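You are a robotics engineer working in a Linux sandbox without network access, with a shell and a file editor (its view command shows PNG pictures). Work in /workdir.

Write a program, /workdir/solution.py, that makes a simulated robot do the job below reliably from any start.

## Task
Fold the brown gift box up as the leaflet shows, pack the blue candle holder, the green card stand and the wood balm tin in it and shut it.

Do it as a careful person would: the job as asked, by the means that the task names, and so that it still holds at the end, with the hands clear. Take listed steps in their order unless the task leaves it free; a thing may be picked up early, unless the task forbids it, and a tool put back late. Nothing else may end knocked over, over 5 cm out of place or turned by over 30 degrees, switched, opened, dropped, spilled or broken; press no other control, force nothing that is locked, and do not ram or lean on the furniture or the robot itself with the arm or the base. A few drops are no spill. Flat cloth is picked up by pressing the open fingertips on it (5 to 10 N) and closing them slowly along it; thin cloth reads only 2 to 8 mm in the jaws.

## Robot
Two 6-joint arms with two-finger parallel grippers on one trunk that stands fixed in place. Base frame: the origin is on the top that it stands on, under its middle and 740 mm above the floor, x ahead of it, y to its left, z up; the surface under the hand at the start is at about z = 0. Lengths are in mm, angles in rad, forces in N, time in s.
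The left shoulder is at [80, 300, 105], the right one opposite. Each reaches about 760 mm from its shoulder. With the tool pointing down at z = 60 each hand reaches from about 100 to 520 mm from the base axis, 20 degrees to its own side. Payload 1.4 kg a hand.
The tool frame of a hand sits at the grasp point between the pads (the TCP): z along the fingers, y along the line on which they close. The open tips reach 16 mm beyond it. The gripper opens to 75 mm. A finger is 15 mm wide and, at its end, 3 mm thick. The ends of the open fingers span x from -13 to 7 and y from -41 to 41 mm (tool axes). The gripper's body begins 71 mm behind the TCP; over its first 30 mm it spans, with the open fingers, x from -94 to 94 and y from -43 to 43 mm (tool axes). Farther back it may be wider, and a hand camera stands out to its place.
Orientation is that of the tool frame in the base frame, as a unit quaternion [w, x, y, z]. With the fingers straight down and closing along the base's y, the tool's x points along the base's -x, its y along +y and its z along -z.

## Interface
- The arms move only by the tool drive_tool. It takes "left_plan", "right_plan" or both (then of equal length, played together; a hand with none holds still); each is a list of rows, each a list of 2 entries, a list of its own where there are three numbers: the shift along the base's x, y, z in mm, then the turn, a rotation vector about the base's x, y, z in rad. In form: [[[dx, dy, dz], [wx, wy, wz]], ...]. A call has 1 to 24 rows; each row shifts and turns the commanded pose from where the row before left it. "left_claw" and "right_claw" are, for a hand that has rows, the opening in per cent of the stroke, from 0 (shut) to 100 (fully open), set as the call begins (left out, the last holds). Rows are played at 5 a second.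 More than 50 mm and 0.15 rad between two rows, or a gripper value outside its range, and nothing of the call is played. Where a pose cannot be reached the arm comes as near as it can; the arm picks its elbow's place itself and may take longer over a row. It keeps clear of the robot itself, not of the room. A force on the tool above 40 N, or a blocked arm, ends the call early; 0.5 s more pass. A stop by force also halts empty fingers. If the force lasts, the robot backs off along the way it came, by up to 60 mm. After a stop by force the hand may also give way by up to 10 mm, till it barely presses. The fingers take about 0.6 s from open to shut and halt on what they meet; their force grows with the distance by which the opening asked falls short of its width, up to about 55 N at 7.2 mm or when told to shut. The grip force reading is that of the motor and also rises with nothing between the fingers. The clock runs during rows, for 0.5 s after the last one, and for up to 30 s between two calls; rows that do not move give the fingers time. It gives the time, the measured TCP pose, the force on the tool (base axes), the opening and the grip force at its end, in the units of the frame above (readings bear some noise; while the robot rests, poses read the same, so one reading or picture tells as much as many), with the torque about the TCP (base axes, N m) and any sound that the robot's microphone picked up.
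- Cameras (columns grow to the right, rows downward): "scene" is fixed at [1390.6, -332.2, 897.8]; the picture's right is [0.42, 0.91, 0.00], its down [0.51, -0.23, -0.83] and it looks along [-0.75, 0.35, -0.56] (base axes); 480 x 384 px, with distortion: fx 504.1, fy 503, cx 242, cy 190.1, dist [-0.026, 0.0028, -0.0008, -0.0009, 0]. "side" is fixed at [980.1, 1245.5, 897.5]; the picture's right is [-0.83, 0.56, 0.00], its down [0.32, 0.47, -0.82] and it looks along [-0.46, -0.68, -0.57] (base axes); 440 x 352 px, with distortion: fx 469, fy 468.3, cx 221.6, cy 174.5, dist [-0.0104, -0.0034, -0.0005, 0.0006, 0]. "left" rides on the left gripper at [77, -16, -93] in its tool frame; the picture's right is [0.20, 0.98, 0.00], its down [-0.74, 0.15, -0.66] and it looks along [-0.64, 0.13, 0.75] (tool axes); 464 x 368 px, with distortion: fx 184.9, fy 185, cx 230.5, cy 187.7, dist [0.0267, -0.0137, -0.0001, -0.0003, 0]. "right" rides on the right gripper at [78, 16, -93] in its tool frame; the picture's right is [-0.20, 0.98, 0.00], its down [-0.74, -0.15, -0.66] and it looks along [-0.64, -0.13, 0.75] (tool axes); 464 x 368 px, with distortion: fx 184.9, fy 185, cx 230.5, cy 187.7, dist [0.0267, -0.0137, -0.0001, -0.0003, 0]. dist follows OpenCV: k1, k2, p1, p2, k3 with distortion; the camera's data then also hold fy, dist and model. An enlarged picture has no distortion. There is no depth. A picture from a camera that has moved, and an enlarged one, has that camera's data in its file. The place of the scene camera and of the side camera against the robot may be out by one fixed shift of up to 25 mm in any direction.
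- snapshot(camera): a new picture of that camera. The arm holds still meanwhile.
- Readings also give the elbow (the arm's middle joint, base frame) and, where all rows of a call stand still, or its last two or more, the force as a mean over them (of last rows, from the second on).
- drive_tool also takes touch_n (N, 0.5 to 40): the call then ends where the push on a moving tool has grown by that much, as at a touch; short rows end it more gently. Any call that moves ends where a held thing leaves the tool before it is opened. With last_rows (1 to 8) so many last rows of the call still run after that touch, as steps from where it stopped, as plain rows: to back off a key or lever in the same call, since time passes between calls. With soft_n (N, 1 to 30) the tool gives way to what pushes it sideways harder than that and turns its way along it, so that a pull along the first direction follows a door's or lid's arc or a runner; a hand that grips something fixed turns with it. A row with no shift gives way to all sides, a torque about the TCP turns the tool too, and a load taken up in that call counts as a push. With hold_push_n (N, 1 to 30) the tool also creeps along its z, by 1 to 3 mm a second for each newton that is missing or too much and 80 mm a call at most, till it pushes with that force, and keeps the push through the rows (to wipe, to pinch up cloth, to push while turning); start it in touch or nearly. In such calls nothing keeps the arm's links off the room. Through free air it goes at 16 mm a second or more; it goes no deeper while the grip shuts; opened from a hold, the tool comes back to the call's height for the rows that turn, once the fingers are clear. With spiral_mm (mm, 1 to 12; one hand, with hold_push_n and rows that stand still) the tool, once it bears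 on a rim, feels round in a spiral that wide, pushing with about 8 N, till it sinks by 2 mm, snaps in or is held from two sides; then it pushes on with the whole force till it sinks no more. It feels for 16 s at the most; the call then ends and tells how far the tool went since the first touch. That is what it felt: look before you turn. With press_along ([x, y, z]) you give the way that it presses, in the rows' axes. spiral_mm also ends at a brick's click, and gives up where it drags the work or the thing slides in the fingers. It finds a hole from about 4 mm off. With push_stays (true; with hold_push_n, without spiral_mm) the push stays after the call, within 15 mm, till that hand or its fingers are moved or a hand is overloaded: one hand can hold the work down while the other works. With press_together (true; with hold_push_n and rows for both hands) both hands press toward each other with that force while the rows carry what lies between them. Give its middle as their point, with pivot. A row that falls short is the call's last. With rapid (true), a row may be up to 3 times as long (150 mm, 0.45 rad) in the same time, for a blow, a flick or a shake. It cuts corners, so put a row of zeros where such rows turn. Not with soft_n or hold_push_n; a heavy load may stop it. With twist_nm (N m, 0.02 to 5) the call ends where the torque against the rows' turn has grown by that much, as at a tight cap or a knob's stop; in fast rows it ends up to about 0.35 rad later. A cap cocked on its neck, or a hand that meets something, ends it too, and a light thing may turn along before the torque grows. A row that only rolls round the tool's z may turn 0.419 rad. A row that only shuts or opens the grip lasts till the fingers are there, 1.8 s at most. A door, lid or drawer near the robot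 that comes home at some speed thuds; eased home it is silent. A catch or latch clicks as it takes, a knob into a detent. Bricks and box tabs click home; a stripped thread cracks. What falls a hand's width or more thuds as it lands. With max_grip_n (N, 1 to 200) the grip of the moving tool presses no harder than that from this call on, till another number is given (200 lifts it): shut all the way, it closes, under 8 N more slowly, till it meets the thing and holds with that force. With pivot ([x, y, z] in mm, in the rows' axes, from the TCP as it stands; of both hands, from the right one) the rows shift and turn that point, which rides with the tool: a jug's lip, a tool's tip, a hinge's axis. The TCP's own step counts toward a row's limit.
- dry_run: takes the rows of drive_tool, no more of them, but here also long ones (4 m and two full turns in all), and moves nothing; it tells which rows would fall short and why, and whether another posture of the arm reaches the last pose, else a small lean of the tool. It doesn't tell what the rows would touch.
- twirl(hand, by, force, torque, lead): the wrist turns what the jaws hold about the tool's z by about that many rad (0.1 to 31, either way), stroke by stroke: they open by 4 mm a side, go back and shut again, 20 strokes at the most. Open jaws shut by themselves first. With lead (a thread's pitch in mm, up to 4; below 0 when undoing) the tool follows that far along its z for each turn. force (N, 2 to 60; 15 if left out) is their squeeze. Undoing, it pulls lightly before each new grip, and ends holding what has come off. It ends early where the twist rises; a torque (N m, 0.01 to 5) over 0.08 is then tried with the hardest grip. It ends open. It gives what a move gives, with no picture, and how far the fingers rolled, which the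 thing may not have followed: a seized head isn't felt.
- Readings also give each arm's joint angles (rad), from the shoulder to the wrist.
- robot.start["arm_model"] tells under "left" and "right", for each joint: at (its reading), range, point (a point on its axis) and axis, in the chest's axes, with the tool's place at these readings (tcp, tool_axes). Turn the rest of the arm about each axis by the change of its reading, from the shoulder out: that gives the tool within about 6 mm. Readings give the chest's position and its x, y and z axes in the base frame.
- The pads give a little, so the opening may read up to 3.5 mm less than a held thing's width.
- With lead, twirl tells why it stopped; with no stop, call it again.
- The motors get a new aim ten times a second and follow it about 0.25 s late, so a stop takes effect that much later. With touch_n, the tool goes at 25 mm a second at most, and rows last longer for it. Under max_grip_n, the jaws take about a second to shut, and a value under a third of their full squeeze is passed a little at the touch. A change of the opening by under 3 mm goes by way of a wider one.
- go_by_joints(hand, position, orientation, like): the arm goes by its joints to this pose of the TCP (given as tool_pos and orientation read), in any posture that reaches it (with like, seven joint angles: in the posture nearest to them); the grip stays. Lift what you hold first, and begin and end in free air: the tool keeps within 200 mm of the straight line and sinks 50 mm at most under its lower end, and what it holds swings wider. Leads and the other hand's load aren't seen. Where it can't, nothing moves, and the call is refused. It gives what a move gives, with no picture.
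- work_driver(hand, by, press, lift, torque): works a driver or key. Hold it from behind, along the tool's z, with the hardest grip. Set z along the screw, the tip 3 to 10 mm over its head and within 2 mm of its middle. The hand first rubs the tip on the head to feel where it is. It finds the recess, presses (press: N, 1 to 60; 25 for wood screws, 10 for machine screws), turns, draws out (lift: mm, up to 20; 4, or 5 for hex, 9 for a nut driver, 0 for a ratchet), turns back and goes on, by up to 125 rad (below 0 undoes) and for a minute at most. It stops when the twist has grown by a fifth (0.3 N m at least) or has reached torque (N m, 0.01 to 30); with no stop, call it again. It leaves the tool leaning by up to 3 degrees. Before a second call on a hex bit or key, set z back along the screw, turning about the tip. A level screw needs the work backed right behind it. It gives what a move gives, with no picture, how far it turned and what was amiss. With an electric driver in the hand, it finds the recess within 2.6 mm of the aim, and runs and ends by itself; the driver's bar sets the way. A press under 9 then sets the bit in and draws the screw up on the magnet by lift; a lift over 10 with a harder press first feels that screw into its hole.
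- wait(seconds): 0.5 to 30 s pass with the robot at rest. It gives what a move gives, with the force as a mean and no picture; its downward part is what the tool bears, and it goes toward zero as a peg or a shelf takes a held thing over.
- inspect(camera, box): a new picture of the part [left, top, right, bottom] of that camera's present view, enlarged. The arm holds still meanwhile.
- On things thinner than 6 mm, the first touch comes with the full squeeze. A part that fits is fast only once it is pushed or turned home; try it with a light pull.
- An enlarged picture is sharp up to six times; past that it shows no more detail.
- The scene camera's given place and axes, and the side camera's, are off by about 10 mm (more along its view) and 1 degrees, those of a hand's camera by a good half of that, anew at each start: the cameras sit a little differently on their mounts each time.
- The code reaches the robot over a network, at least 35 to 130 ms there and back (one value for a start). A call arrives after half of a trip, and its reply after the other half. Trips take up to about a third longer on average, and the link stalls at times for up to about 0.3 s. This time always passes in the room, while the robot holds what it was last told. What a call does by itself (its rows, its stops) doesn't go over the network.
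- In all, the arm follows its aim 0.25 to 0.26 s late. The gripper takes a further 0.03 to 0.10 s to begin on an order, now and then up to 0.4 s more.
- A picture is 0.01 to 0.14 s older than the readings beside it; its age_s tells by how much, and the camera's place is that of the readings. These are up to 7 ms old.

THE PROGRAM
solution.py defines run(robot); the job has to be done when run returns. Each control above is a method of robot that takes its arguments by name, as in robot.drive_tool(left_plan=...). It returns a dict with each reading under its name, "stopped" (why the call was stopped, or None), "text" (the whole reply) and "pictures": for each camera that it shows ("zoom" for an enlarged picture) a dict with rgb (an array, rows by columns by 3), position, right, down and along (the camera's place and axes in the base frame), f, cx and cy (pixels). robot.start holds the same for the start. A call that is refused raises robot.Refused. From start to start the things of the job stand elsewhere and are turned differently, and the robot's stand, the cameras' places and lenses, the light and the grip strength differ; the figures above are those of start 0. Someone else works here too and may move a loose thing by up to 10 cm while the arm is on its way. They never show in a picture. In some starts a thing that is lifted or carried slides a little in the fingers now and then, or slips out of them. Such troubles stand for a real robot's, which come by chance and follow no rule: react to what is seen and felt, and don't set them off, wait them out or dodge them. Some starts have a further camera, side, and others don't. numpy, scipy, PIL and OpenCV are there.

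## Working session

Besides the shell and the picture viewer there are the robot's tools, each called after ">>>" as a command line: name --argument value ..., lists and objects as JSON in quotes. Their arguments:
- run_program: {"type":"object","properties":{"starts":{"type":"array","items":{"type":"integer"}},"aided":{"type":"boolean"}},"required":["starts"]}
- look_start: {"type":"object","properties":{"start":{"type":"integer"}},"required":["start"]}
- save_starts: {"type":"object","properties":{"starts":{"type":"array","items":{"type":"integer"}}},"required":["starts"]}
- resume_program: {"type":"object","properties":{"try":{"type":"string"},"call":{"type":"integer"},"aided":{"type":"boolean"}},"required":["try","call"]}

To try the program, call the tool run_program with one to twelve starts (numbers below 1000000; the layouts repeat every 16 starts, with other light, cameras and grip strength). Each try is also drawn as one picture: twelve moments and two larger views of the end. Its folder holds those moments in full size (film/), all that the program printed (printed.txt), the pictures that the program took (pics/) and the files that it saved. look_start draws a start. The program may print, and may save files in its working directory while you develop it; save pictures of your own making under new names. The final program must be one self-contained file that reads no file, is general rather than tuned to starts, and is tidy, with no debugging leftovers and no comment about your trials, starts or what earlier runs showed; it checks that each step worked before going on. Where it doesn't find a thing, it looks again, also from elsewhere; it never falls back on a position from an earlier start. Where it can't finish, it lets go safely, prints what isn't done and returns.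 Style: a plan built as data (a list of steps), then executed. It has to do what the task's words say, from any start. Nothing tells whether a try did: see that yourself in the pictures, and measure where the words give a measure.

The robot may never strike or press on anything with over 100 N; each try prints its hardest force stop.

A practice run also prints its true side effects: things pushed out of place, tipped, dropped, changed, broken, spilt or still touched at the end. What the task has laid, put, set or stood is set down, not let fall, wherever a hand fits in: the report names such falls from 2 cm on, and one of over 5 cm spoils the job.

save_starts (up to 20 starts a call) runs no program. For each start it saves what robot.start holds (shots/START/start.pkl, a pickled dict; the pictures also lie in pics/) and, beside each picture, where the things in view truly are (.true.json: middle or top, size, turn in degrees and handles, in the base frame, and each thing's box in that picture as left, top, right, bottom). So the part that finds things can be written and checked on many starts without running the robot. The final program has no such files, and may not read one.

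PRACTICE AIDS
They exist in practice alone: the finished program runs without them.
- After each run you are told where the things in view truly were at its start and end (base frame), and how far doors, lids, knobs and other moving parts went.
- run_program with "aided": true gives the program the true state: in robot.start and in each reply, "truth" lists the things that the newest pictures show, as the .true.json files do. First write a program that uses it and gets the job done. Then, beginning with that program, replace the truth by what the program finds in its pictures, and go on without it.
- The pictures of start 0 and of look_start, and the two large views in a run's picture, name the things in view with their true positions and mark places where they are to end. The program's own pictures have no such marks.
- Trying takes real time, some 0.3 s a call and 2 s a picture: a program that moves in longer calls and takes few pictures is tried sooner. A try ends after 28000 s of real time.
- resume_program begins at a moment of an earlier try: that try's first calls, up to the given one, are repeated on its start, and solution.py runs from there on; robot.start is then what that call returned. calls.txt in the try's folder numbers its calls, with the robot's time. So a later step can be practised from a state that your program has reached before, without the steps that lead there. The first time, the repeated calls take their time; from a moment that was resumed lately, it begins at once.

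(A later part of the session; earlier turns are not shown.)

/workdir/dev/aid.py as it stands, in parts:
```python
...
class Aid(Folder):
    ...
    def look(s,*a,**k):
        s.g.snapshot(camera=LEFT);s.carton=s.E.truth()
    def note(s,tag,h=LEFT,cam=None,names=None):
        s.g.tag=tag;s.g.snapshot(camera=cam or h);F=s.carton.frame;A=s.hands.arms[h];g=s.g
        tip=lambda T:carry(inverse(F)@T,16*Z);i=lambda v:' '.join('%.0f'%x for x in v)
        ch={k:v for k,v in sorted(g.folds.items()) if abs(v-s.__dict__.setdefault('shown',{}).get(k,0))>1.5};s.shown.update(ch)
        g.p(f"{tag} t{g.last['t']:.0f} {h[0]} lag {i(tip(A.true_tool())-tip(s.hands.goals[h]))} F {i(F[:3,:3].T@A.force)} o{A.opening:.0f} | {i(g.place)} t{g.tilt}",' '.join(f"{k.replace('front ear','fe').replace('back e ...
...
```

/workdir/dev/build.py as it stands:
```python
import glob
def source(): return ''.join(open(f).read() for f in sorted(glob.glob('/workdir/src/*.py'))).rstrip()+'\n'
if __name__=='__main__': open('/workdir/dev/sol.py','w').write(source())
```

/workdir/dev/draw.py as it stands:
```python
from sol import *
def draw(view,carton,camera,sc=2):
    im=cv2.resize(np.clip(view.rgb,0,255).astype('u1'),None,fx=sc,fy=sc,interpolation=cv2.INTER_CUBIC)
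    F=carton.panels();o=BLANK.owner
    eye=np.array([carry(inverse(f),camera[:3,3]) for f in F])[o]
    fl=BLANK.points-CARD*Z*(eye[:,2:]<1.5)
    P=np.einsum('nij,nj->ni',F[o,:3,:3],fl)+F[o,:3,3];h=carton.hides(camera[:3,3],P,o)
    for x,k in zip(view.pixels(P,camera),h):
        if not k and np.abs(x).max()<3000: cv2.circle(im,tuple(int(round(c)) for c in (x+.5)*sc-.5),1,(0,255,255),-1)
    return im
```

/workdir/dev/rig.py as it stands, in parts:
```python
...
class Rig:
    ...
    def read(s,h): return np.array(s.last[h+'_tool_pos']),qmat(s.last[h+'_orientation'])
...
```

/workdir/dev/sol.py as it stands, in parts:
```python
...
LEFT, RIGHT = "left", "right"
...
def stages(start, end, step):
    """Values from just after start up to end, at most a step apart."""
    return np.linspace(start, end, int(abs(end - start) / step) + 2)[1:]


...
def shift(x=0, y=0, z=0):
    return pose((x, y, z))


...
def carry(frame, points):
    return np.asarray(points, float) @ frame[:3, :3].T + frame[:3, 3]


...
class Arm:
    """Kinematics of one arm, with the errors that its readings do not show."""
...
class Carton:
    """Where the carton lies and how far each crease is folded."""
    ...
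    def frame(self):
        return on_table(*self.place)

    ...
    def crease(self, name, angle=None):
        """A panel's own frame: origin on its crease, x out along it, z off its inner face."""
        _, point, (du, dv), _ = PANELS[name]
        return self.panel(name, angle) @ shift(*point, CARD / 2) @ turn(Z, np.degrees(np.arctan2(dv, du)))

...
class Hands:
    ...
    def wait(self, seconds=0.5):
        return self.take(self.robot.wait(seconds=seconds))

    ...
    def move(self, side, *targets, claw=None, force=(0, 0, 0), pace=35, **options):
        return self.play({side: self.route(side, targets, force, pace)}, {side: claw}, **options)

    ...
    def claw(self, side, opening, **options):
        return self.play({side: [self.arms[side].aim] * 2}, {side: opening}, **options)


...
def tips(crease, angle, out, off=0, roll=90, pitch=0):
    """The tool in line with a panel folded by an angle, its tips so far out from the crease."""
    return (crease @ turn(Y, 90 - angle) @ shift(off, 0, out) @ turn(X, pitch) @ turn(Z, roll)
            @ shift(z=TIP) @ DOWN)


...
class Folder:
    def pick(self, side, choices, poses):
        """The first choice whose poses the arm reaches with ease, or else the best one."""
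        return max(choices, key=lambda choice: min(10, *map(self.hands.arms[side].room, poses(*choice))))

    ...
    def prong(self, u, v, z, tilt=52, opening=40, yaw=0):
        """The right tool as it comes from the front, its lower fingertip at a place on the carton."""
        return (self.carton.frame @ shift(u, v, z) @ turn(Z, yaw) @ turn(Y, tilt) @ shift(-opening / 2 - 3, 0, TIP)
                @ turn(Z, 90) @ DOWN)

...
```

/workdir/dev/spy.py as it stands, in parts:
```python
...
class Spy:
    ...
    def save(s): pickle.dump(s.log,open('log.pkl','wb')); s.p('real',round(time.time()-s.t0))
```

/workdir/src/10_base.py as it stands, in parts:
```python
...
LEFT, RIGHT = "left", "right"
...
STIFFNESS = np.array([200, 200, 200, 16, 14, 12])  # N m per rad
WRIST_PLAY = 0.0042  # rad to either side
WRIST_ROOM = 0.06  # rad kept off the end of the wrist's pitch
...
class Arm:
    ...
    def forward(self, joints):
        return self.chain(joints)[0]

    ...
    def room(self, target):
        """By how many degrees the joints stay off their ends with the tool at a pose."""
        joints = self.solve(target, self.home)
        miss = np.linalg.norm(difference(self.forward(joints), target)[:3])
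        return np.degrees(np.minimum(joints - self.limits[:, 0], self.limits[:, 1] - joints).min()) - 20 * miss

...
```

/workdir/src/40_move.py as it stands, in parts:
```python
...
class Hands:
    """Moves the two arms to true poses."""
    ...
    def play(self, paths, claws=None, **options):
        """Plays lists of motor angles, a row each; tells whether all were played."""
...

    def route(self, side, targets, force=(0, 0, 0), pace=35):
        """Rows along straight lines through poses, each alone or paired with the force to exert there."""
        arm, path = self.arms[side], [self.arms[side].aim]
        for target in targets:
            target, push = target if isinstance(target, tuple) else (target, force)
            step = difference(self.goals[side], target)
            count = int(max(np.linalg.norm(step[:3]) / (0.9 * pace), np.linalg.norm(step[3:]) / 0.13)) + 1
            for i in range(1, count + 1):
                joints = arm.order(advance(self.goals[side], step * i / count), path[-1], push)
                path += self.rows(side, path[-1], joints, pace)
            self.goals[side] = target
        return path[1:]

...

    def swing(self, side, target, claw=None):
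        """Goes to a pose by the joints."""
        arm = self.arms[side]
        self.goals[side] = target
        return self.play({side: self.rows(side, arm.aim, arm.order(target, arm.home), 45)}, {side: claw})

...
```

```bash
cd /workdir; python3 - <<'E'
import re
p='src/40_move.py';s=open(p).read()
s=s.replace('''    def route(self, side, targets, force=(0, 0, 0), pace=35):''','''    def route(self, side, targets, force=(0, 0, 0), pace=35, strain=0):''')
s=s.replace('''path[-1], push)
''','''path[-1], push) + strain
''')
s=s.replace('''    def swing(self''','''    def strive(self, side, *targets, claw=None, pace=12, **options):
        """Moves on against a load, allowing for what the joints now give under it."""
        arm = self.arms[side]
        strain = np.clip(arm.aim - arm.joints, -MOST_TORQUE / STIFFNESS, MOST_TORQUE / STIFFNESS)
        return self.play({side: self.route(side, targets, pace=pace, strain=strain)}, {side: claw}, **options)

    def swing(self''')
open(p,'w').write(s)
p='src/10_base.py';s=open(p).read()
s=s.replace('''WRIST_PLAY =''','''MOST_TORQUE = np.array([8, 10, 8, 2.5, 2.0, 0.6])  # N m that a working hand adds
WRIST_PLAY =''')
open(p,'w').write(s)
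E
python3 dev/build.py
cat > /tmp/t.py <<'E'
import sys; sys.path.insert(0,'/workdir/dev')
from exp import *
A,G=pickle.load(open(sorted(glob.glob('/workdir/cal/*'))[0],'rb'))
J=Folder()
for pl in ((372,329,-104),(350,305,-105),(340,300,-110),(350,290,-103)):
  J.carton=Carton(pl)
  for v in(0,-25): print(pl,v,[(t,round(A[RIGHT].room(J.prong(95,v,38,t,38))),round(A[RIGHT].room(J.prong(88,v,20,t,15)))) for t in(15,20,25,30,35,40)])
print(np.degrees(A[RIGHT].limits))
E
python3 /tmp/t.py
```

```text
Traceback (most recent call last):
  File "/tmp/t.py", line 7, in <module>
    for v in(0,-25): print(pl,v,[(t,round(A[RIGHT].room(J.prong(95,v,38,t,38))),round(A[RIGHT].room(J.prong(88,v,20,t,15)))) for t in(15,20,25,30,35,40)])
                                          ^^^^^^^^^^^^^
AttributeError: 'dict' object has no attribute 'room'
```

```bash
cd /workdir; cat >> dev/exp.py <<'E'
def arms(n=5):
    st=pickle.load(open(f'/workdir/shots/{n}/start.pkl','rb'));return {h:Arm(st,h) for h in(LEFT,RIGHT)}
E
sed -i 's/^A,G=.*/A=arms()/' /tmp/t.py; python3 /tmp/t.py
```

```text
(372, 329, -104) 0 [(15, -1438, -1233), (20, -1042, -780), (25, -632, -506), (30, -217, 12), (35, 36, 44), (40, 45, 45)]
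(372, 329, -104) -25 [(15, -1233, -894), (20, -575, -744), (25, -527, -295), (30, -7, 32), (35, 43, 43), (40, 43, 43)]
(350, 305, -105) 0 [(15, -659, -690), (20, -487, -248), (25, 19, 30), (30, 38, 44), (35, 44, 44), (40, 43, 44)]
(350, 305, -105) -25 [(15, -740, -504), (20, -290, -32), (25, 26, 34), (30, 41, 42), (35, 42, 42), (40, 41, 41)]
(340, 300, -110) 0 [(15, -542, -309), (20, -67, 22), (25, 31, 38), (30, 38, 38), (35, 38, 38), (40, 38, 38)]
(340, 300, -110) -25 [(15, -425, -212), (20, 10, 25), (25, 33, 36), (30, 35, 36), (35, 35, 35), (40, 35, 35)]
(350, 290, -103) 0 [(15, -574, -519), (20, -339, 2), (25, 26, 33), (30, 40, 46), (35, 47, 47), (40, 46, 47)]
(350, 290, -103) -25 [(15, -566, -327), (20, -52, 22), (25, 30, 37), (30, 43, 45), (35, 45, 45), (40, 44, 44)]
[[-148.  173.]
 [ -88.  118.]
 [   2.  175.]
 [ -88.   88.]
 [   2.  178.]
 [-118.  118.]]
```

```bash
cd /workdir; cat > solution.py <<'E'
import sys; sys.path.insert(0,'/workdir/dev')
from aid import *
def run(robot):
    J=Aid(robot,'030_start5');H=J.hands;P=J.prong
    def N(t,h=RIGHT): J.note(t,h,RIGHT)
    def L(u,z,l=20,v=30): return tips(J.carton.frame@shift(u,v,z),90+l,0)
    def tip(f,t,s=30):
        k=Carton((0,0,0));k.folds.update(front=f,top=t,inner=max(t,15));return carry(k.crease('inner'),(s,0,-1.5))[[0,2]]
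    def U(f,t,w=0,tilt=35,s=30):
        u,z=tip(f,t,s);return P(u+(w+4)*cos(tilt),-20,z-(w+4)*sin(tilt),tilt,w)
    H.move(RIGHT,*[U(f,t,0,48) for f,t in((10,0),(20,0),(30,2),(40,4),(52,7))],pace=12);N('52')
    for f,t,w,tilt,s in ((58,14,14,42,30),(62,24,28,38,30),(66,34,42,35,30),(69,44,42,35,30),(70,52,38,35,30),(71,60,34,35,30),(72,68,29,35,29),(73,75,24,35,27),(74,81,18,35,25)):
        H.strive(RIGHT,U(f,t,w,tilt,s),claw=w);N(f'{f} {t}')
    J.g.save()
E
```

```text
(no output)
```

>>> resume_program --try "030_start5" --call 165 --aided true

```text
start 5: the program ran to its end; ended at 208 s after 23 calls; force stops 0; side effects: carton is still touched; carton front is still touched; carton inner is still touched; picture: runs/031_start5/film.png
truly, at the start (base frame, mm): brown gift box middle [338.0, 247.0, 2.0], turned 113.0 degrees; blue candle holder middle [324.0, -17.0, 14.0], turned 84.0 degrees; brown gift box inside top [336.0, 246.0, 3.0], turned 113.0 degrees; green card stand middle [409.0, -26.0, 14.0], turned 84.0 degrees; wood balm tin middle [494.0, -34.0, 14.0], turned 84.0 degrees; folded green t-shirt middle [455.0, -245.0, 31.0], turned 91.0 degrees; brown gift box front wall middle [436.0, 288.0, 2.0], turned to -0.0 degrees (shut 90.0, open 0.0); folded green t-shirt middle [445.0, -249.0, 10.0], turned 89.0 degrees; brown gift box wall top middle [462.0, 299.0, 2.0], turned to -0.0 degrees (shut 90.0, open 0.0); brown gift box inner wall middle [487.0, 309.0, 2.0], turned to 0.0 degrees (shut 90.0, open 0.0); brown gift box right front ear middle [394.0, 391.0, 2.0], turned to -0.0 degrees (shut 90.0, open 0.0); brown gift box right side middle [295.0, 349.0, 2.0], turned to 0.0 degrees (shut 90.0, open 0.0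); brown gift box left front ear middle [480.0, 186.0, 2.0], turned to -0.0 degrees (shut 90.0, open 0.0); brown gift box left side middle [381.0, 144.0, 2.0], turned to 0.0 degrees (shut 90.0, open 0.0); blue t-shirt middle [208.0, -283.0, 31.0], its own corners (two of the hem, then the upper outer ends) [[285.0, -276.0, 1.0], [213.0, -286.0, 1.0], [157.0, -182.0, 1.0], [262.0, -358.0, 1.0]], the middle of its top edge [123.0, -259.0, 5.0], 20% lying open; brown gift box back wall middle [240.0, 205.0, 2.0], turned to -0.0 degrees (shut 90.0, open 0.0)
truly, at the end (base frame, mm): brown gift box middle [372.0, 329.0, 1.0], turned -14.0 degrees; blue candle holder middle [324.0, -17.0, 14.0], turned 84.0 degrees; brown gift box inside top [372.0, 331.0, 3.0], turned -14.0 degrees; green card stand middle [409.0, -26.0, 14.0], turned 84.0 degrees; wood balm tin middle [494.0, -34.0, 14.0], turned 84.0 degrees; brown gift box wall top middle [356.0, 266.0, 51.0], turned to 32.9 degrees (shut 90.0, open 0.0); brown gift box front wall middle [354.0, 257.0, 25.0], turned to 107.0 degrees (shut 90.0, open 0.0); brown gift box inner wall middle [363.0, 292.0, 54.0], turned to 36.0 degrees (shut 90.0, open 0.0); brown gift box right side middle [466.0, 306.0, 24.0], turned to 63.8 degrees (shut 90.0, open 0.0); brown gift box left front ear middle [278.0, 297.0, 31.0], turned to 146.6 degrees (shut 90.0, open 0.0); brown gift box right back ear middle [463.0, 393.0, 35.0], turned to 77.6 degrees (shut 90.0, open 0.0); brown gift box right front ear middle [439.0, 257.0, 31.0], turned to 146.6 degrees (shut 90.0, open 0.0); brown gift box back wall middle [397.0, 432.0, 2.0], turned to 0.1 degrees (shut 90.0, open 0.0); brown gift box left side middle [277.0, 352.0, 24.0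], turned to 63.8 degrees (shut 90.0, open 0.0); brown gift box left back ear middle [321.0, 427.0, 35.0], turned to 79.6 degrees (shut 90.0, open 0.0); brown gift box lid middle [421.0, 530.0, 2.0], turned to -0.1 degrees (shut 90.0, open 0.0)
truly, parts that move: brown gift box front wall turns from 90 (shut) to 0 (open) degrees: -0 at the start, -0.3 to 107 on the way, 107 at the end; brown gift box wall top turns from 90 (shut) to 0 (open) degrees: -0 at the start, -0.6 to 32.9 on the way, 32.9 at the end; brown gift box inner wall turns from 90 (shut) to 0 (open) degrees: 0 at the start, 0 to 39.1 on the way, 36 at the end; brown gift box right front ear turns from 90 (shut) to 0 (open) degrees: -0 at the start, -0 to 146.7 on the way, 146.6 at the end; brown gift box right side turns from 90 (shut) to 0 (open) degrees: 0 at the start, 0 to 73.4 on the way, 63.8 at the end; brown gift box left front ear turns from 90 (shut) to 0 (open) degrees: -0 at the start, -0 to 146.7 on the way, 146.6 at the end; brown gift box left side turns from 90 (shut) to 0 (open) degrees: 0 at the start, 0 to 73.3 on the way, 63.8 at the end; brown gift box back wall turns from 90 (shut) to 0 (open) degrees: -0 at the start, -0 to 0.1 on the way, 0.1 at the end
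```

```bash
cd /workdir; ./o 3,5,7,8,9,10 3 0.8
```

```text
== runs/031_start5
52 t198 r lag 9 -4 -3 F 6 -2 -2 o0 | 372 329 -104 t0 be+=78 be-=80 front=40 fe+=80 fe-=78 inner=28 side+=72 side-=73 top=8
58 14 t199 r lag -4 -0 4 F 6 -2 1 o14 | 372 329 -104 t0 front=60
62 24 t200 r lag -3 1 4 F 6 -1 1 o28 | 372 329 -104 t0 front=71 fe+=82 fe-=82 side-=72
66 34 t201 r lag -2 1 2 F 5 -1 1 o42 | 372 329 -104 t0 front=84 fe+=87 fe-=87 inner=26 top=7
69 44 t202 r lag -0 1 2 F 7 -2 3 o42 | 372 329 -104 t0 front=94 fe+=103 fe-=103
70 52 t204 r lag -4 0 5 F 6 -1 5 o38 | 372 329 -104 t0 front=99 fe+=122 fe-=123 inner=33 side+=69 side-=69 top=14
71 60 t204 r lag -8 0 10 F 4 -1 8 o34 | 372 329 -104 t0 front=104 fe+=139 fe-=138 side-=67
72 68 t206 r lag -12 0 11 F 2 -0 9 o29 | 372 329 -104 t0 fe+=142 fe-=142 inner=36 side+=66 top=29
73 75 t207 r lag -13 2 14 F -1 -0 16 o25 | 372 329 -104 t0 front=106 side-=65
74 81 t208 r lag -14 -1 12 F -3 1 17 o21 | 372 329 -104 t0 fe+=147 fe-=147 side+=64 top=33
real 20
```

View /workdir/pics/m0.png

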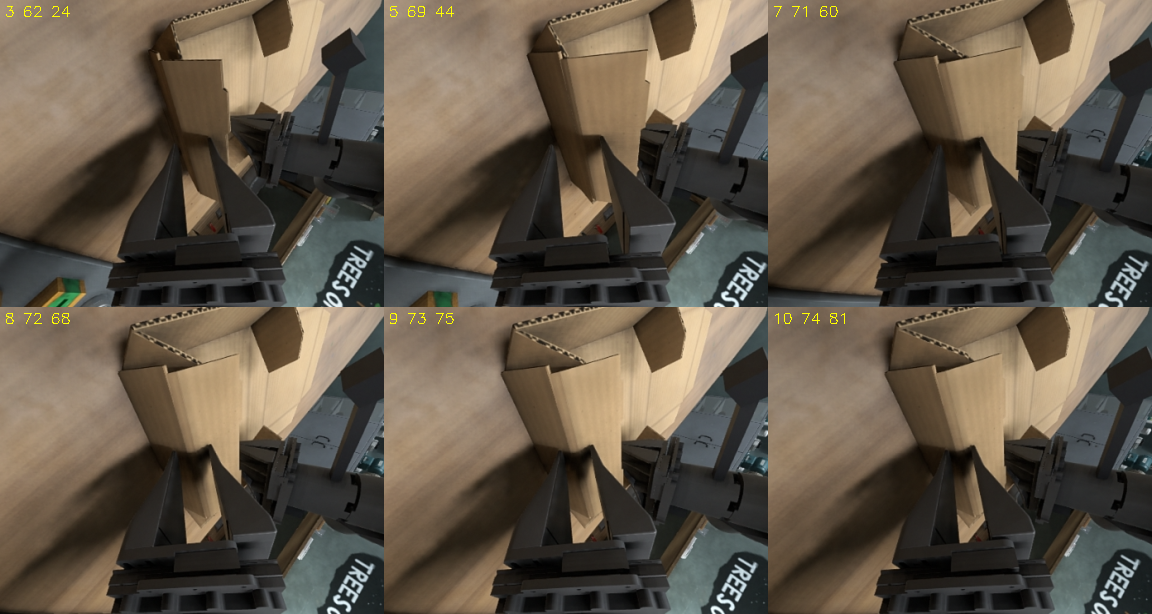

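```bash
cd /workdir
cat > solution.py <<'E'
import sys; sys.path.insert(0,'/workdir/dev')
from aid import *
def run(robot):
    J=Aid(robot,'030_start5');H=J.hands;P=J.prong
    def N(t,h=RIGHT): J.note(t,h,RIGHT)
    def L(u,z,l=20,v=30): return tips(J.carton.frame@shift(u,v,z),90+l,0)
    def hem(f,t,i=None):
        k=Carton((0,0,0));k.folds.update(front=f,top=t,inner=t if i is None else i);return k.crease('inner')
    def U(f,t,w=0,tilt=35,s=30):
        u,_,z=carry(hem(f,t),(s,0,-1.5));return P(u+(w+4)*cos(tilt),-20,z-(w+4)*sin(tilt),tilt,w)
    H.move(RIGHT,P(150,-20,80,45,0),P(290,-15,80,45,0));H.move(LEFT,L(0,9),L(0,110,30));N('rest');J.look()
    F=J.carton.folds;r=np.array([F['front'],F['top'],F['inner']])
    def G(a,out=26,roll=90): return tips(J.carton.frame@hem(*a),0,out,0,roll)
    e=np.array([36,58,58])
    roll,=J.pick(LEFT,[(90,),(-90,)],lambda q:[G(r,62,q),G(e,26,q)]);J.g.p(roll,[H.arms[LEFT].room(G(r+(e-r)*k,26,roll)) for k in(0,.3,.6,1)])
    H.swing(LEFT,shift(z=25)@G(r,66,roll),claw=30);H.move(LEFT,G(r,62,roll),G(r,26,roll),pace=15);H.claw(LEFT,0,max_grip_n=200);N('has',LEFT)
    for ks in((.1,.2,.3,.4,.5),(.6,.7,.8,.9,1)): H.move(LEFT,*[G(r+(e-r)*k,26,roll) for k in ks],force=(0,0,-4));N('bent',LEFT)
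    b=np.array([44,28,28]);H.move(LEFT,*[G(e+(b-e)*k,26,roll) for k in stages(0,1,.15)]);H.claw(LEFT,24);H.move(LEFT,G(b,62,roll));N('free',LEFT);J.look()
    H.move(LEFT,L(0,110,30),L(0,9),claw=0);H.move(LEFT,L(0,4),force=(0,0,-18),pace=4)
    H.move(RIGHT,U(44,10,55,45),claw=55);N('fork')
    for f,t,w,tilt,s in ((48,30,55,42,30),(52,40,55,38,30),(56,48,50,35,30),(62,52,44,35,30),(68,56,38,35,30),(71,62,33,35,30),(72,68,29,35,29),(73,75,24,35,27),(74,81,18,35,25)):
        H.strive(RIGHT,U(f,t,w,tilt,s),claw=w);N(f'{f} {t}')
    J.g.save()
E
```

```text
(no output)
```

>>> resume_program --try "030_start5" --call 169 --aided true

```text
start 5: the program ran to its end; ended at 235 s after 42 calls; force stops 0; side effects: carton is still touched; carton front is still touched; carton inner is still touched; picture: runs/032_start5/film.png
truly, at the start (base frame, mm): brown gift box middle [338.0, 247.0, 2.0], turned 113.0 degrees; blue candle holder middle [324.0, -17.0, 14.0], turned 84.0 degrees; brown gift box inside top [336.0, 246.0, 3.0], turned 113.0 degrees; green card stand middle [409.0, -26.0, 14.0], turned 84.0 degrees; wood balm tin middle [494.0, -34.0, 14.0], turned 84.0 degrees; folded green t-shirt middle [455.0, -245.0, 31.0], turned 91.0 degrees; brown gift box front wall middle [436.0, 288.0, 2.0], turned to -0.0 degrees (shut 90.0, open 0.0); folded green t-shirt middle [445.0, -249.0, 10.0], turned 89.0 degrees; brown gift box wall top middle [462.0, 299.0, 2.0], turned to -0.0 degrees (shut 90.0, open 0.0); brown gift box inner wall middle [487.0, 309.0, 2.0], turned to 0.0 degrees (shut 90.0, open 0.0); brown gift box right front ear middle [394.0, 391.0, 2.0], turned to -0.0 degrees (shut 90.0, open 0.0); brown gift box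 right side middle [295.0, 349.0, 2.0], turned to 0.0 degrees (shut 90.0, open 0.0); brown gift box left front ear middle [480.0, 186.0, 2.0], turned to -0.0 degrees (shut 90.0, open 0.0); brown gift box left side middle [381.0, 144.0, 2.0], turned to 0.0 degrees (shut 90.0, open 0.0); blue t-shirt middle [208.0, -283.0, 31.0], its own corners (two of the hem, then the upper outer ends) [[285.0, -276.0, 1.0], [213.0, -286.0, 1.0], [157.0, -182.0, 1.0], [262.0, -358.0, 1.0]], the middle of its top edge [123.0, -259.0, 5.0], 20% lying open; brown gift box back wall middle [240.0, 205.0, 2.0], turned to -0.0 degrees (shut 90.0, open 0.0)
truly, at the end (base frame, mm): brown gift box middle [374.0, 332.0, 1.0], turned -16.0 degrees; blue candle holder middle [324.0, -17.0, 14.0], turned 84.0 degrees; brown gift box inside top [374.0, 333.0, 3.0], turned -16.0 degrees; green card stand middle [409.0, -26.0, 14.0], turned 84.0 degrees; wood balm tin middle [494.0, -34.0, 14.0], turned 84.0 degrees; brown gift box wall top middle [353.0, 258.0, 54.0], turned to -1.9 degrees (shut 90.0, open 0.0); brown gift box inner wall middle [360.0, 282.0, 57.0], turned to 85.6 degrees (shut 90.0, open 0.0); brown gift box front wall middle [352.0, 256.0, 26.0], turned to 95.8 degrees (shut 90.0, open 0.0); brown gift box right side middle [463.0, 307.0, 25.0], turned to 75.7 degrees (shut 90.0, open 0.0); brown gift box left front ear middle [291.0, 289.0, 32.0], turned to 120.1 degrees (shut 90.0, open 0.0); brown gift box right back ear middle [460.0, 395.0, 32.0], turned to 77.6 degrees (shut 90.0, open 0.0); brown gift box right front ear middle [422.0, 252.0, 32.0], turned to 119.9 degrees (shut 90.0, open 0.0); brown gift box back wall middle [402.0, 434.0, 2.0], turned to 0.1 degrees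 (shut 90.0, open 0.0); brown gift box left side middle [284.0, 357.0, 25.0], turned to 75.7 degrees (shut 90.0, open 0.0); brown gift box left back ear middle [332.0, 430.0, 32.0], turned to 79.5 degrees (shut 90.0, open 0.0); brown gift box lid middle [429.0, 531.0, 2.0], turned to -0.1 degrees (shut 90.0, open 0.0)
truly, parts that move: brown gift box front wall turns from 90 (shut) to 0 (open) degrees: -0 at the start, -0 to 96 on the way, 95.8 at the end; brown gift box wall top turns from 90 (shut) to 0 (open) degrees: -0 at the start, -1.9 to 12.7 on the way, -1.9 at the end; brown gift box inner wall turns from 90 (shut) to 0 (open) degrees: 0 at the start, 0 to 100.3 on the way, 85.6 at the end; brown gift box right front ear turns from 90 (shut) to 0 (open) degrees: -0 at the start, -0 to 120.4 on the way, 119.9 at the end; brown gift box right side turns from 90 (shut) to 0 (open) degrees: 0 at the start, 0 to 75.7 on the way, 75.7 at the end; brown gift box left front ear turns from 90 (shut) to 0 (open) degrees: -0 at the start, -0 to 120.6 on the way, 120.1 at the end; brown gift box left side turns from 90 (shut) to 0 (open) degrees: 0 at the start, 0 to 75.7 on the way, 75.7 at the end; brown gift box back wall turns from 90 (shut) to 0 (open) degrees: -0 at the start, -0 to 0.5 on the way, 0.1 at the end
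```

```bash
cd /workdir; ./o 5,8,11,13,15,17 3 0.8
```

```text
== runs/032_start5
rest t203 r lag 1 -0 -1 F -2 1 -0 o0 | 371 329 -104 t0 be+=78 be-=80 front=45 fe+=80 fe-=78 inner=17 side+=71 side-=71
90 [np.float64(14.055695697251016), np.float64(20.071240711731484), np.float64(18.15810178490227), np.float64(-2.257794593674385)]
has t209 l lag -0 -1 2 F -0 0 -0 o2 | 373 331 -105 t1 
bent t211 l lag -3 2 1 F -0 2 5 o2 | 375 332 -105 t0 front=41 inner=53 top=13
bent t214 l lag 0 -4 5 F -1 2 6 o2 | 371 333 -104 t3 front=37 fe+=82 fe-=82 inner=100 top=11
free t218 l lag 0 0 3 F 0 -1 -1 o24 | 374 332 -106 t0 front=45 fe+=80 fe-=78 inner=50 top=1
fork t225 r lag 3 -1 8 F 0 0 -0 o55 | 374 332 -106 t0 
48 30 t226 r lag -0 -0 -3 F 3 -1 1 o55 | 374 332 -106 t0 front=54 inner=57
52 40 t227 r lag -2 -0 1 F 5 -1 1 o55 | 374 332 -106 t0 front=64 inner=64 top=3
56 48 t228 r lag -1 -0 2 F 5 -2 2 o50 | 374 332 -106 t0 front=69 fe+=81 fe-=81 inner=76 top=5
62 52 t229 r lag -4 -0 3 F 5 -1 4 o44 | 374 332 -106 t0 front=79 fe+=96 fe-=96 inner=78
68 56 t231 r lag -5 -0 6 F 4 -1 6 o39 | 374 332 -106 t0 front=86 fe+=106 fe-=106
71 62 t232 r lag -8 -1 9 F 4 -1 8 o34 | 374 332 -106 t0 front=93 fe+=116 fe-=116 side+=74 side-=74
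72 68 t233 r lag -7 -1 12 F 7 -1 15 o30 | 374 332 -106 t0 front=96 fe+=120 fe-=120
73 75 t234 r lag -7 -2 12 F 8 0 22 o27 | 374 332 -106 t0 inner=80 side+=76 side-=75 top=3
74 81 t235 r lag -7 -3 6 F 9 0 25 o25 | 374 332 -106 t0 inner=86 top=-2
real 44
```

View /workdir/pics/m0.png

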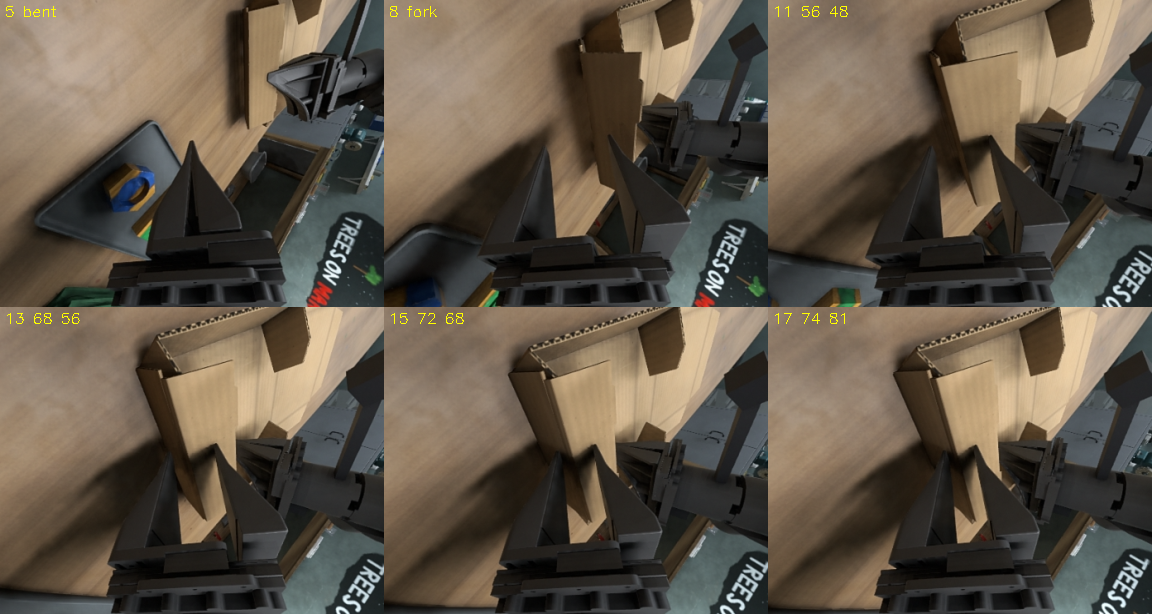

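```bash
cd /workdir
grep -n "22[3-6]\.. s" runs/032_start5/calls.txt
cat > solution.py <<'E'
import sys; sys.path.insert(0,'/workdir/dev')
from aid import *
def run(robot):
    J=Aid(robot,'032_start5');H=J.hands;P=J.prong
    def N(t,h=RIGHT): J.note(t,h,RIGHT)
    def L(u,z,l=20,v=30): return tips(J.carton.frame@shift(u,v,z),90+l,0)
    def hem(f,t,i):
        k=Carton((0,0,0));k.folds.update(front=f,top=t,inner=i);return k.crease('inner')
    def U(f,t,i,w=0,tilt=35,s=30):
        u,_,z=carry(hem(f,t,i),(s,0,-1.5));return P(u+(w+4)*cos(tilt),-20,z-(w+4)*sin(tilt),tilt,w)
    H.move(RIGHT,U(45,0,35,55,42,36))
    for f,t,i,w,tilt,s,F in ((52,3,62,55,40,36,2),(62,5,74,55,35,35,3),(72,5,82,50,35,34,4),(76,7,90,44,35,34,5),(78,9,98,40,35,34,6),(80,10,108,35,35,34,7),(80,12,118,30,35,34,8),(80,15,125,25,35,33,8),(80,20,132,20,35,32,8)):
        d=f+t+i
        H.move(RIGHT,U(f,t,i,w,tilt,s),claw=w,force=J.carton.frame[:3,:3]@[-F*max(0,cos(f))*(d<180)+(d>200)*(d-200)*.08,0,-F],pace=10);N(f'{f} {t} {i}')
    H.move(LEFT,L(0,9),L(-20,130,35));N('unpinned')
    H.move(RIGHT,P(80,-20,24,35,0),claw=0,max_grip_n=200);H.wait();N('shut')
    H.move(RIGHT,P(90,-20,17,35,24),claw=24);H.move(RIGHT,H.goals[RIGHT]@shift(z=-70));N('off')
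    J.g.save()
E
```

```text
191:191 223.0 s drive_tool
192:192 224.6 s drive_tool
193:193 224.7 s snapshot
194:194 226.1 s drive_tool
195:195 226.2 s snapshot
```

>>> resume_program --try "032_start5" --call 193 --aided true

```text
start 5: the program ran to its end; ended at 245 s after 30 calls; force stops 1, the hardest at 40 N; side effects: none; picture: runs/033_start5/film.png
truly, at the start (base frame, mm): brown gift box middle [338.0, 247.0, 2.0], turned 113.0 degrees; blue candle holder middle [324.0, -17.0, 14.0], turned 84.0 degrees; brown gift box inside top [336.0, 246.0, 3.0], turned 113.0 degrees; green card stand middle [409.0, -26.0, 14.0], turned 84.0 degrees; wood balm tin middle [494.0, -34.0, 14.0], turned 84.0 degrees; folded green t-shirt middle [455.0, -245.0, 31.0], turned 91.0 degrees; brown gift box front wall middle [436.0, 288.0, 2.0], turned to -0.0 degrees (shut 90.0, open 0.0); folded green t-shirt middle [445.0, -249.0, 10.0], turned 89.0 degrees; brown gift box wall top middle [462.0, 299.0, 2.0], turned to -0.0 degrees (shut 90.0, open 0.0); brown gift box inner wall middle [487.0, 309.0, 2.0], turned to 0.0 degrees (shut 90.0, open 0.0); brown gift box right front ear middle [394.0, 391.0, 2.0], turned to -0.0 degrees (shut 90.0, open 0.0); brown gift box right side middle [295.0, 349.0, 2.0], turned to 0.0 degrees (shut 90.0, open 0.0); brown gift box left front ear middle [480.0, 186.0, 2.0], turned to -0.0 degrees (shut 90.0, open 0.0); brown gift box left side middle [381.0, 144.0, 2.0], turned to 0.0 degrees (shut 90.0, open 0.0); blue t-shirt middle [208.0, -283.0, 31.0], its own corners (two of the hem, then the upper outer ends) [[285.0, -276.0, 1.0], [213.0, -286.0, 1.0], [157.0, -182.0, 1.0], [262.0, -358.0, 1.0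]], the middle of its top edge [123.0, -259.0, 5.0], 20% lying open; brown gift box back wall middle [240.0, 205.0, 2.0], turned to -0.0 degrees (shut 90.0, open 0.0)
truly, at the end (base frame, mm): brown gift box middle [391.0, 388.0, 2.0], turned -19.0 degrees; blue candle holder middle [324.0, -17.0, 14.0], turned 84.0 degrees; brown gift box inside top [391.0, 390.0, 3.0], turned -19.0 degrees; green card stand middle [409.0, -26.0, 14.0], turned 84.0 degrees; wood balm tin middle [494.0, -34.0, 14.0], turned 84.0 degrees; brown gift box inner wall middle [355.0, 286.0, 70.0], turned to 50.3 degrees (shut 90.0, open 0.0); brown gift box wall top middle [354.0, 282.0, 44.0], turned to 1.1 degrees (shut 90.0, open 0.0); brown gift box front wall middle [359.0, 297.0, 21.0], turned to 53.5 degrees (shut 90.0, open 0.0); brown gift box right front ear middle [426.0, 288.0, 33.0], turned to 79.6 degrees (shut 90.0, open 0.0); brown gift box left front ear middle [301.0, 330.0, 33.0], turned to 78.5 degrees (shut 90.0, open 0.0); brown gift box right side middle [479.0, 358.0, 25.0], turned to 73.9 degrees (shut 90.0, open 0.0); brown gift box right back ear middle [482.0, 446.0, 32.0], turned to 77.2 degrees (shut 90.0, open 0.0); brown gift box left side middle [302.0, 419.0, 25.0], turned to 73.8 degrees (shut 90.0, open 0.0); brown gift box left back ear middle [354.0, 489.0, 33.0], turned to 79.1 degrees (shut 90.0, open 0.0); brown gift box back wall middle [425.0, 489.0, 2.0], turned to -0.0 degrees (shut 90.0, open 0.0); grey order tray middle [409.0, -26.0, 6.0], turned 84.0 degrees
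truly, parts that move: brown gift box front wall turns from 90 (shut) to 0 (open) degrees: -0 at the start, -0 to 95.2 on the way, 53.5 at the end; brown gift box wall top turns from 90 (shut) to 0 (open) degrees: -0 at the start, -0.1 to 12.7 on the way, 1.1 at the end; brown gift box inner wall turns from 90 (shut) to 0 (open) degrees: 0 at the start, 0 to 100.3 on the way, 50.3 at the end; brown gift box right front ear turns from 90 (shut) to 0 (open) degrees: -0 at the start, -0 to 122.4 on the way, 79.6 at the end; brown gift box right side turns from 90 (shut) to 0 (open) degrees: 0 at the start, 0 to 77.5 on the way, 73.9 at the end; brown gift box left front ear turns from 90 (shut) to 0 (open) degrees: -0 at the start, -0 to 121.9 on the way, 78.5 at the end; brown gift box left side turns from 90 (shut) to 0 (open) degrees: 0 at the start, 0 to 77.8 on the way, 73.8 at the end; brown gift box back wall turns from 90 (shut) to 0 (open) degrees: -0 at the start, -0 to 0.5 on the way, -0 at the end
```

```bash
cd /workdir; ./o 4,6,8,9,11,12 3 0.8
```

```text
== runs/033_start5
52 3 62 t228 r lag 4 0 0 F 4 -1 -0 o55 | 374 332 -106 t0 be+=78 be-=80 front=53 fe+=80 fe-=78 inner=58 side+=70 side-=71 top=2
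62 5 74 t229 r lag 4 -0 -1 F 5 -1 0 o55 | 374 332 -106 t0 front=60 inner=74 top=5
72 5 82 t230 r lag 4 -0 -2 F 6 -1 2 o50 | 374 332 -106 t0 front=69 fe+=86 fe-=86 inner=84 top=7
76 7 90 t232 r lag -1 0 0 F 5 -0 4 o45 | 374 332 -106 t0 front=79 fe+=102 fe-=101
78 9 98 t232 r lag -3 -0 4 F -0 -0 10 o40 | 374 332 -106 t0 front=84 fe+=109 fe-=109 side+=72
80 10 108 t233 r lag -4 -1 6 F 4 -1 11 o36 | 374 332 -106 t0 front=94 fe+=122 fe-=122 side+=76 side-=76 top=4
  !! 234.5 ['stopped in row 2 (right hand): the held thing left the tool; the commanded pose is now the measured one']
80 12 118 t234 r lag 0 0 0 F 3 -0 2 o33 | 373 333 -106 t0 fe+=117 fe-=111 inner=74
80 15 125 t237 r lag -4 -4 7 F 9 1 22 o26 | 373 334 -106 t0 fe+=120 fe-=114 top=8
80 20 132 t238 r lag -4 -5 8 F 10 2 25 o23 | 373 335 -106 t0 fe+=117 inner=84 top=1
unpinned t240 r lag -4 -5 7 F 9 3 25 o23 | 373 335 -107 t0 
  !! 240.9 ['stopped in row 2 (right hand): the force on the tool passed its limit at 40 N  me']
shut t242 r lag 2 2 -2 F -1 0 0 o0 | 389 385 -109 t0 front=54 fe+=80 fe-=79 inner=50 side+=74 side-=74
off t244 r lag 1 3 -7 F -4 2 1 o24 | 391 388 -109 t0 
real 39
```

View /workdir/pics/m0.png

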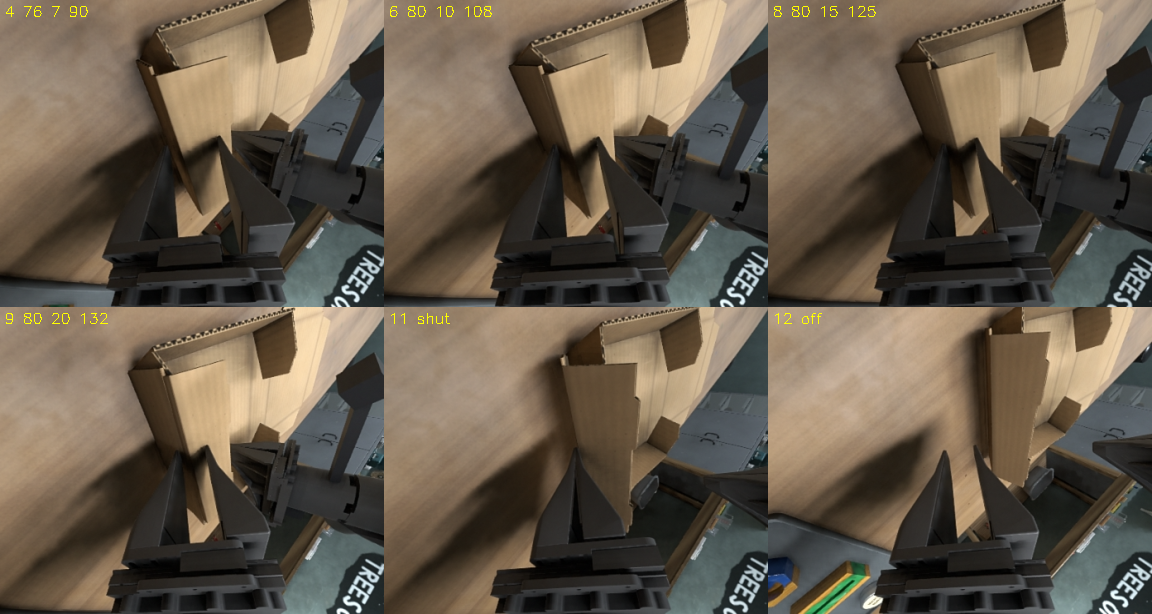

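```bash
cd /workdir
cat > solution.py <<'E'
import sys; sys.path.insert(0,'/workdir/dev')
from aid import *
def run(robot):
    J=Aid(robot);H=J.hands;down=(0,0,-18)
    for name,d,lam,G in(('side-',42,35,30),('side+',46,25,55)):
        J.look();crease=J.carton.crease(name,0)
        def at(angle,opening,out=0,a=None,r=None): return tips(crease@shift(-d,along if a is None else a,CARD/2),90+angle,out,opening/2,r or roll)
        along,roll=J.pick(LEFT,[(a,r) for a in(0,-25,25,-50,50) for r in(90,-90)],lambda a,r:[at(10,75,0,a,r),at(lam,10,0,a,r)])
        H.swing(LEFT,at(10,75,62),claw=75);H.move(LEFT,at(10,75,4),pace=20);H.move(LEFT,at(10,75),force=down,pace=4);J.note(f'pin {along} {roll}')
        H.move(LEFT,at(lam,62),force=down,claw=62);J.note('lean')
        for w in(44,28,14,0):
            H.claw(LEFT,w,max_grip_n=G);H.move(LEFT,at(lam,H.arms[LEFT].opening),force=down);J.note(str(w))
        H.claw(LEFT,0);J.note('end')
        H.move(LEFT,at(lam,40),force=down,claw=40);H.move(LEFT,at(10,70),force=down,claw=70);H.move(LEFT,at(10,70,3),at(10,70,62));J.note('off')
    J.g.save()
E
```

```text
(no output)
```

>>> resume_program --try "023_start5" --call 56 --aided true

```text
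start 5: the program ran to its end; ended at 108 s after 53 calls; force stops 0; side effects: none; picture: runs/034_start5/film.png
truly, at the start (base frame, mm): brown gift box middle [338.0, 247.0, 2.0], turned 113.0 degrees; blue candle holder middle [324.0, -17.0, 14.0], turned 84.0 degrees; brown gift box inside top [336.0, 246.0, 3.0], turned 113.0 degrees; green card stand middle [409.0, -26.0, 14.0], turned 84.0 degrees; wood balm tin middle [494.0, -34.0, 14.0], turned 84.0 degrees; folded green t-shirt middle [455.0, -245.0, 31.0], turned 91.0 degrees; brown gift box front wall middle [436.0, 288.0, 2.0], turned to -0.0 degrees (shut 90.0, open 0.0); folded green t-shirt middle [445.0, -249.0, 10.0], turned 89.0 degrees; brown gift box wall top middle [462.0, 299.0, 2.0], turned to -0.0 degrees (shut 90.0, open 0.0); brown gift box inner wall middle [487.0, 309.0, 2.0], turned to 0.0 degrees (shut 90.0, open 0.0); brown gift box right front ear middle [394.0, 391.0, 2.0], turned to -0.0 degrees (shut 90.0, open 0.0); brown gift box right side middle [295.0, 349.0, 2.0], turned to 0.0 degrees (shut 90.0, open 0.0); brown gift box left front ear middle [480.0, 186.0, 2.0], turned to -0.0 degrees (shut 90.0, open 0.0); brown gift box left side middle [381.0, 144.0, 2.0], turned to 0.0 degrees (shut 90.0, open 0.0); blue t-shirt middle [208.0, -283.0, 31.0], its own corners (two of the hem, then the upper outer ends) [[285.0, -276.0, 1.0], [213.0, -286.0, 1.0], [157.0, -182.0, 1.0], [262.0, -358.0, 1.0]], the middle of its top edge [123.0, -259.0, 5.0], 20% lying open; brown gift box back wall middle [240.0, 205.0, 2.0], turned to -0.0 degrees (shut 90.0, open 0.0)
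truly, at the end (base frame, mm): brown gift box middle [425.0, 237.0, 2.0], turned 86.0 degrees; blue candle holder middle [324.0, -17.0, 14.0], turned 84.0 degrees; brown gift box inside top [423.0, 237.0, 3.0], turned 86.0 degrees; green card stand middle [409.0, -26.0, 14.0], turned 84.0 degrees; wood balm tin middle [494.0, -34.0, 14.0], turned 84.0 degrees; brown gift box right side middle [431.0, 330.0, 25.0], turned to 76.0 degrees (shut 90.0, open 0.0); brown gift box right back ear middle [325.0, 337.0, 25.0], turned to -1.3 degrees (shut 90.0, open 0.0); brown gift box right front ear middle [538.0, 323.0, 25.0], turned to -1.1 degrees (shut 90.0, open 0.0); folded green t-shirt middle [455.0, -245.0, 31.0], turned 91.0 degrees; folded green t-shirt middle [445.0, -249.0, 10.0], turned 89.0 degrees; brown gift box front wall middle [531.0, 231.0, 2.0], turned to 0.5 degrees (shut 90.0, open 0.0); brown gift box back wall middle [319.0, 244.0, 2.0], turned to 0.1 degrees (shut 90.0, open 0.0); brown gift box wall top middle [559.0, 229.0, 2.0], turned to -0.0 degrees (shut 90.0, open 0.0); brown gift box left side middle [419.0, 147.0, 26.0], turned to 80.4 degrees (shut 90.0, open 0.0); brown gift box inner wall middle [586.0, 227.0, 2.0], turned to -0.0 degrees (shut 90.0, open 0.0); blue t-shirt middle [208.0, -283.0, 31.0], its own corners (two of the hem, then the upper outer ends) [[285.0, -276.0, 1.0], [213.0, -286.0, 1.0], [157.0, -182.0, 1.0], [262.0, -358.0, 1.0]], the middle of its top edge [123.0, -259.0, 5.0], 20% lying open
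truly, parts that move: brown gift box front wall turns from 90 (shut) to 0 (open) degrees: -0 at the start, -0 to 0.5 on the way, 0.5 at the end; brown gift box wall top turns from 90 (shut) to 0 (open) degrees: -0 at the start, -0 to -0 on the way, -0 at the end; brown gift box inner wall turns from 90 (shut) to 0 (open) degrees: 0 at the start, 0 to 0 on the way, -0 at the end; brown gift box right front ear turns from 90 (shut) to 0 (open) degrees: -0 at the start, -1.6 to -0 on the way, -1.1 at the end; brown gift box right side turns from 90 (shut) to 0 (open) degrees: 0 at the start, 0 to 135.1 on the way, 76 at the end; brown gift box left front ear turns from 90 (shut) to 0 (open) degrees: -0 at the start, -11 to -0 on the way, -1.4 at the end; brown gift box left side turns from 90 (shut) to 0 (open) degrees: 0 at the start, 0 to 142 on the way, 80.4 at the end; brown gift box back wall turns from 90 (shut) to 0 (open) degrees: -0 at the start, -0 to 0.2 on the way, 0.1 at the end
```

```bash
cd /workdir; ./o
```

```text
== runs/034_start5
pin 0 90 t73 l lag -1 5 -4 F 3 -2 23 o74 | 432 257 0 t0 side+=74 side-=73
lean t74 l lag -0 4 -4 F 2 1 24 o62 | 432 256 0 t0 side-=97
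44 t77 l lag -0 3 -3 F 2 1 23 o43 | 432 256 0 t0 side-=117
28 t79 l lag 1 1 -2 F 2 -2 20 o28 | 432 256 0 t0 be-=-4 fe-=-4 side-=137
14 t82 l lag 1 -8 1 F 1 -4 18 o16 | 432 256 0 t0 be-=-11 fe-=-11 side-=142
0 t84 l lag 1 -20 10 F 5 -5 20 o3 | 432 256 0 t0 be-=-1 fe-=-1 side-=135
end t85 l lag 1 -20 10 F 3 -5 19 o3 | 432 257 0 t0 
off t89 l lag -0 -3 2 F 1 0 -0 o70 | 431 257 0 t0 side-=81
pin 0 -90 t94 l lag -2 -4 -5 F 2 1 23 o74 | 431 257 0 t0 
lean t95 l lag -1 -4 -4 F -0 1 21 o61 | 431 257 0 t0 side+=93
44 t97 l lag -1 -3 -3 F 3 0 22 o43 | 431 258 0 t0 side+=113
28 t99 l lag -1 1 -3 F -1 3 17 o29 | 431 256 0 t0 be+=-2 fe+=-2 side+=135
14 t101 l lag -1 8 -2 F -1 5 14 o15 | 427 245 -3 t0 
0 t103 l lag -2 17 4 F 0 6 19 o2 | 426 241 -3 t0 side+=121
end t104 l lag -2 17 4 F -1 6 19 o2 | 426 241 -3 t0 
off t108 l lag -1 5 4 F -0 1 -1 o70 | 425 237 -4 t0 side+=76
real 55
```

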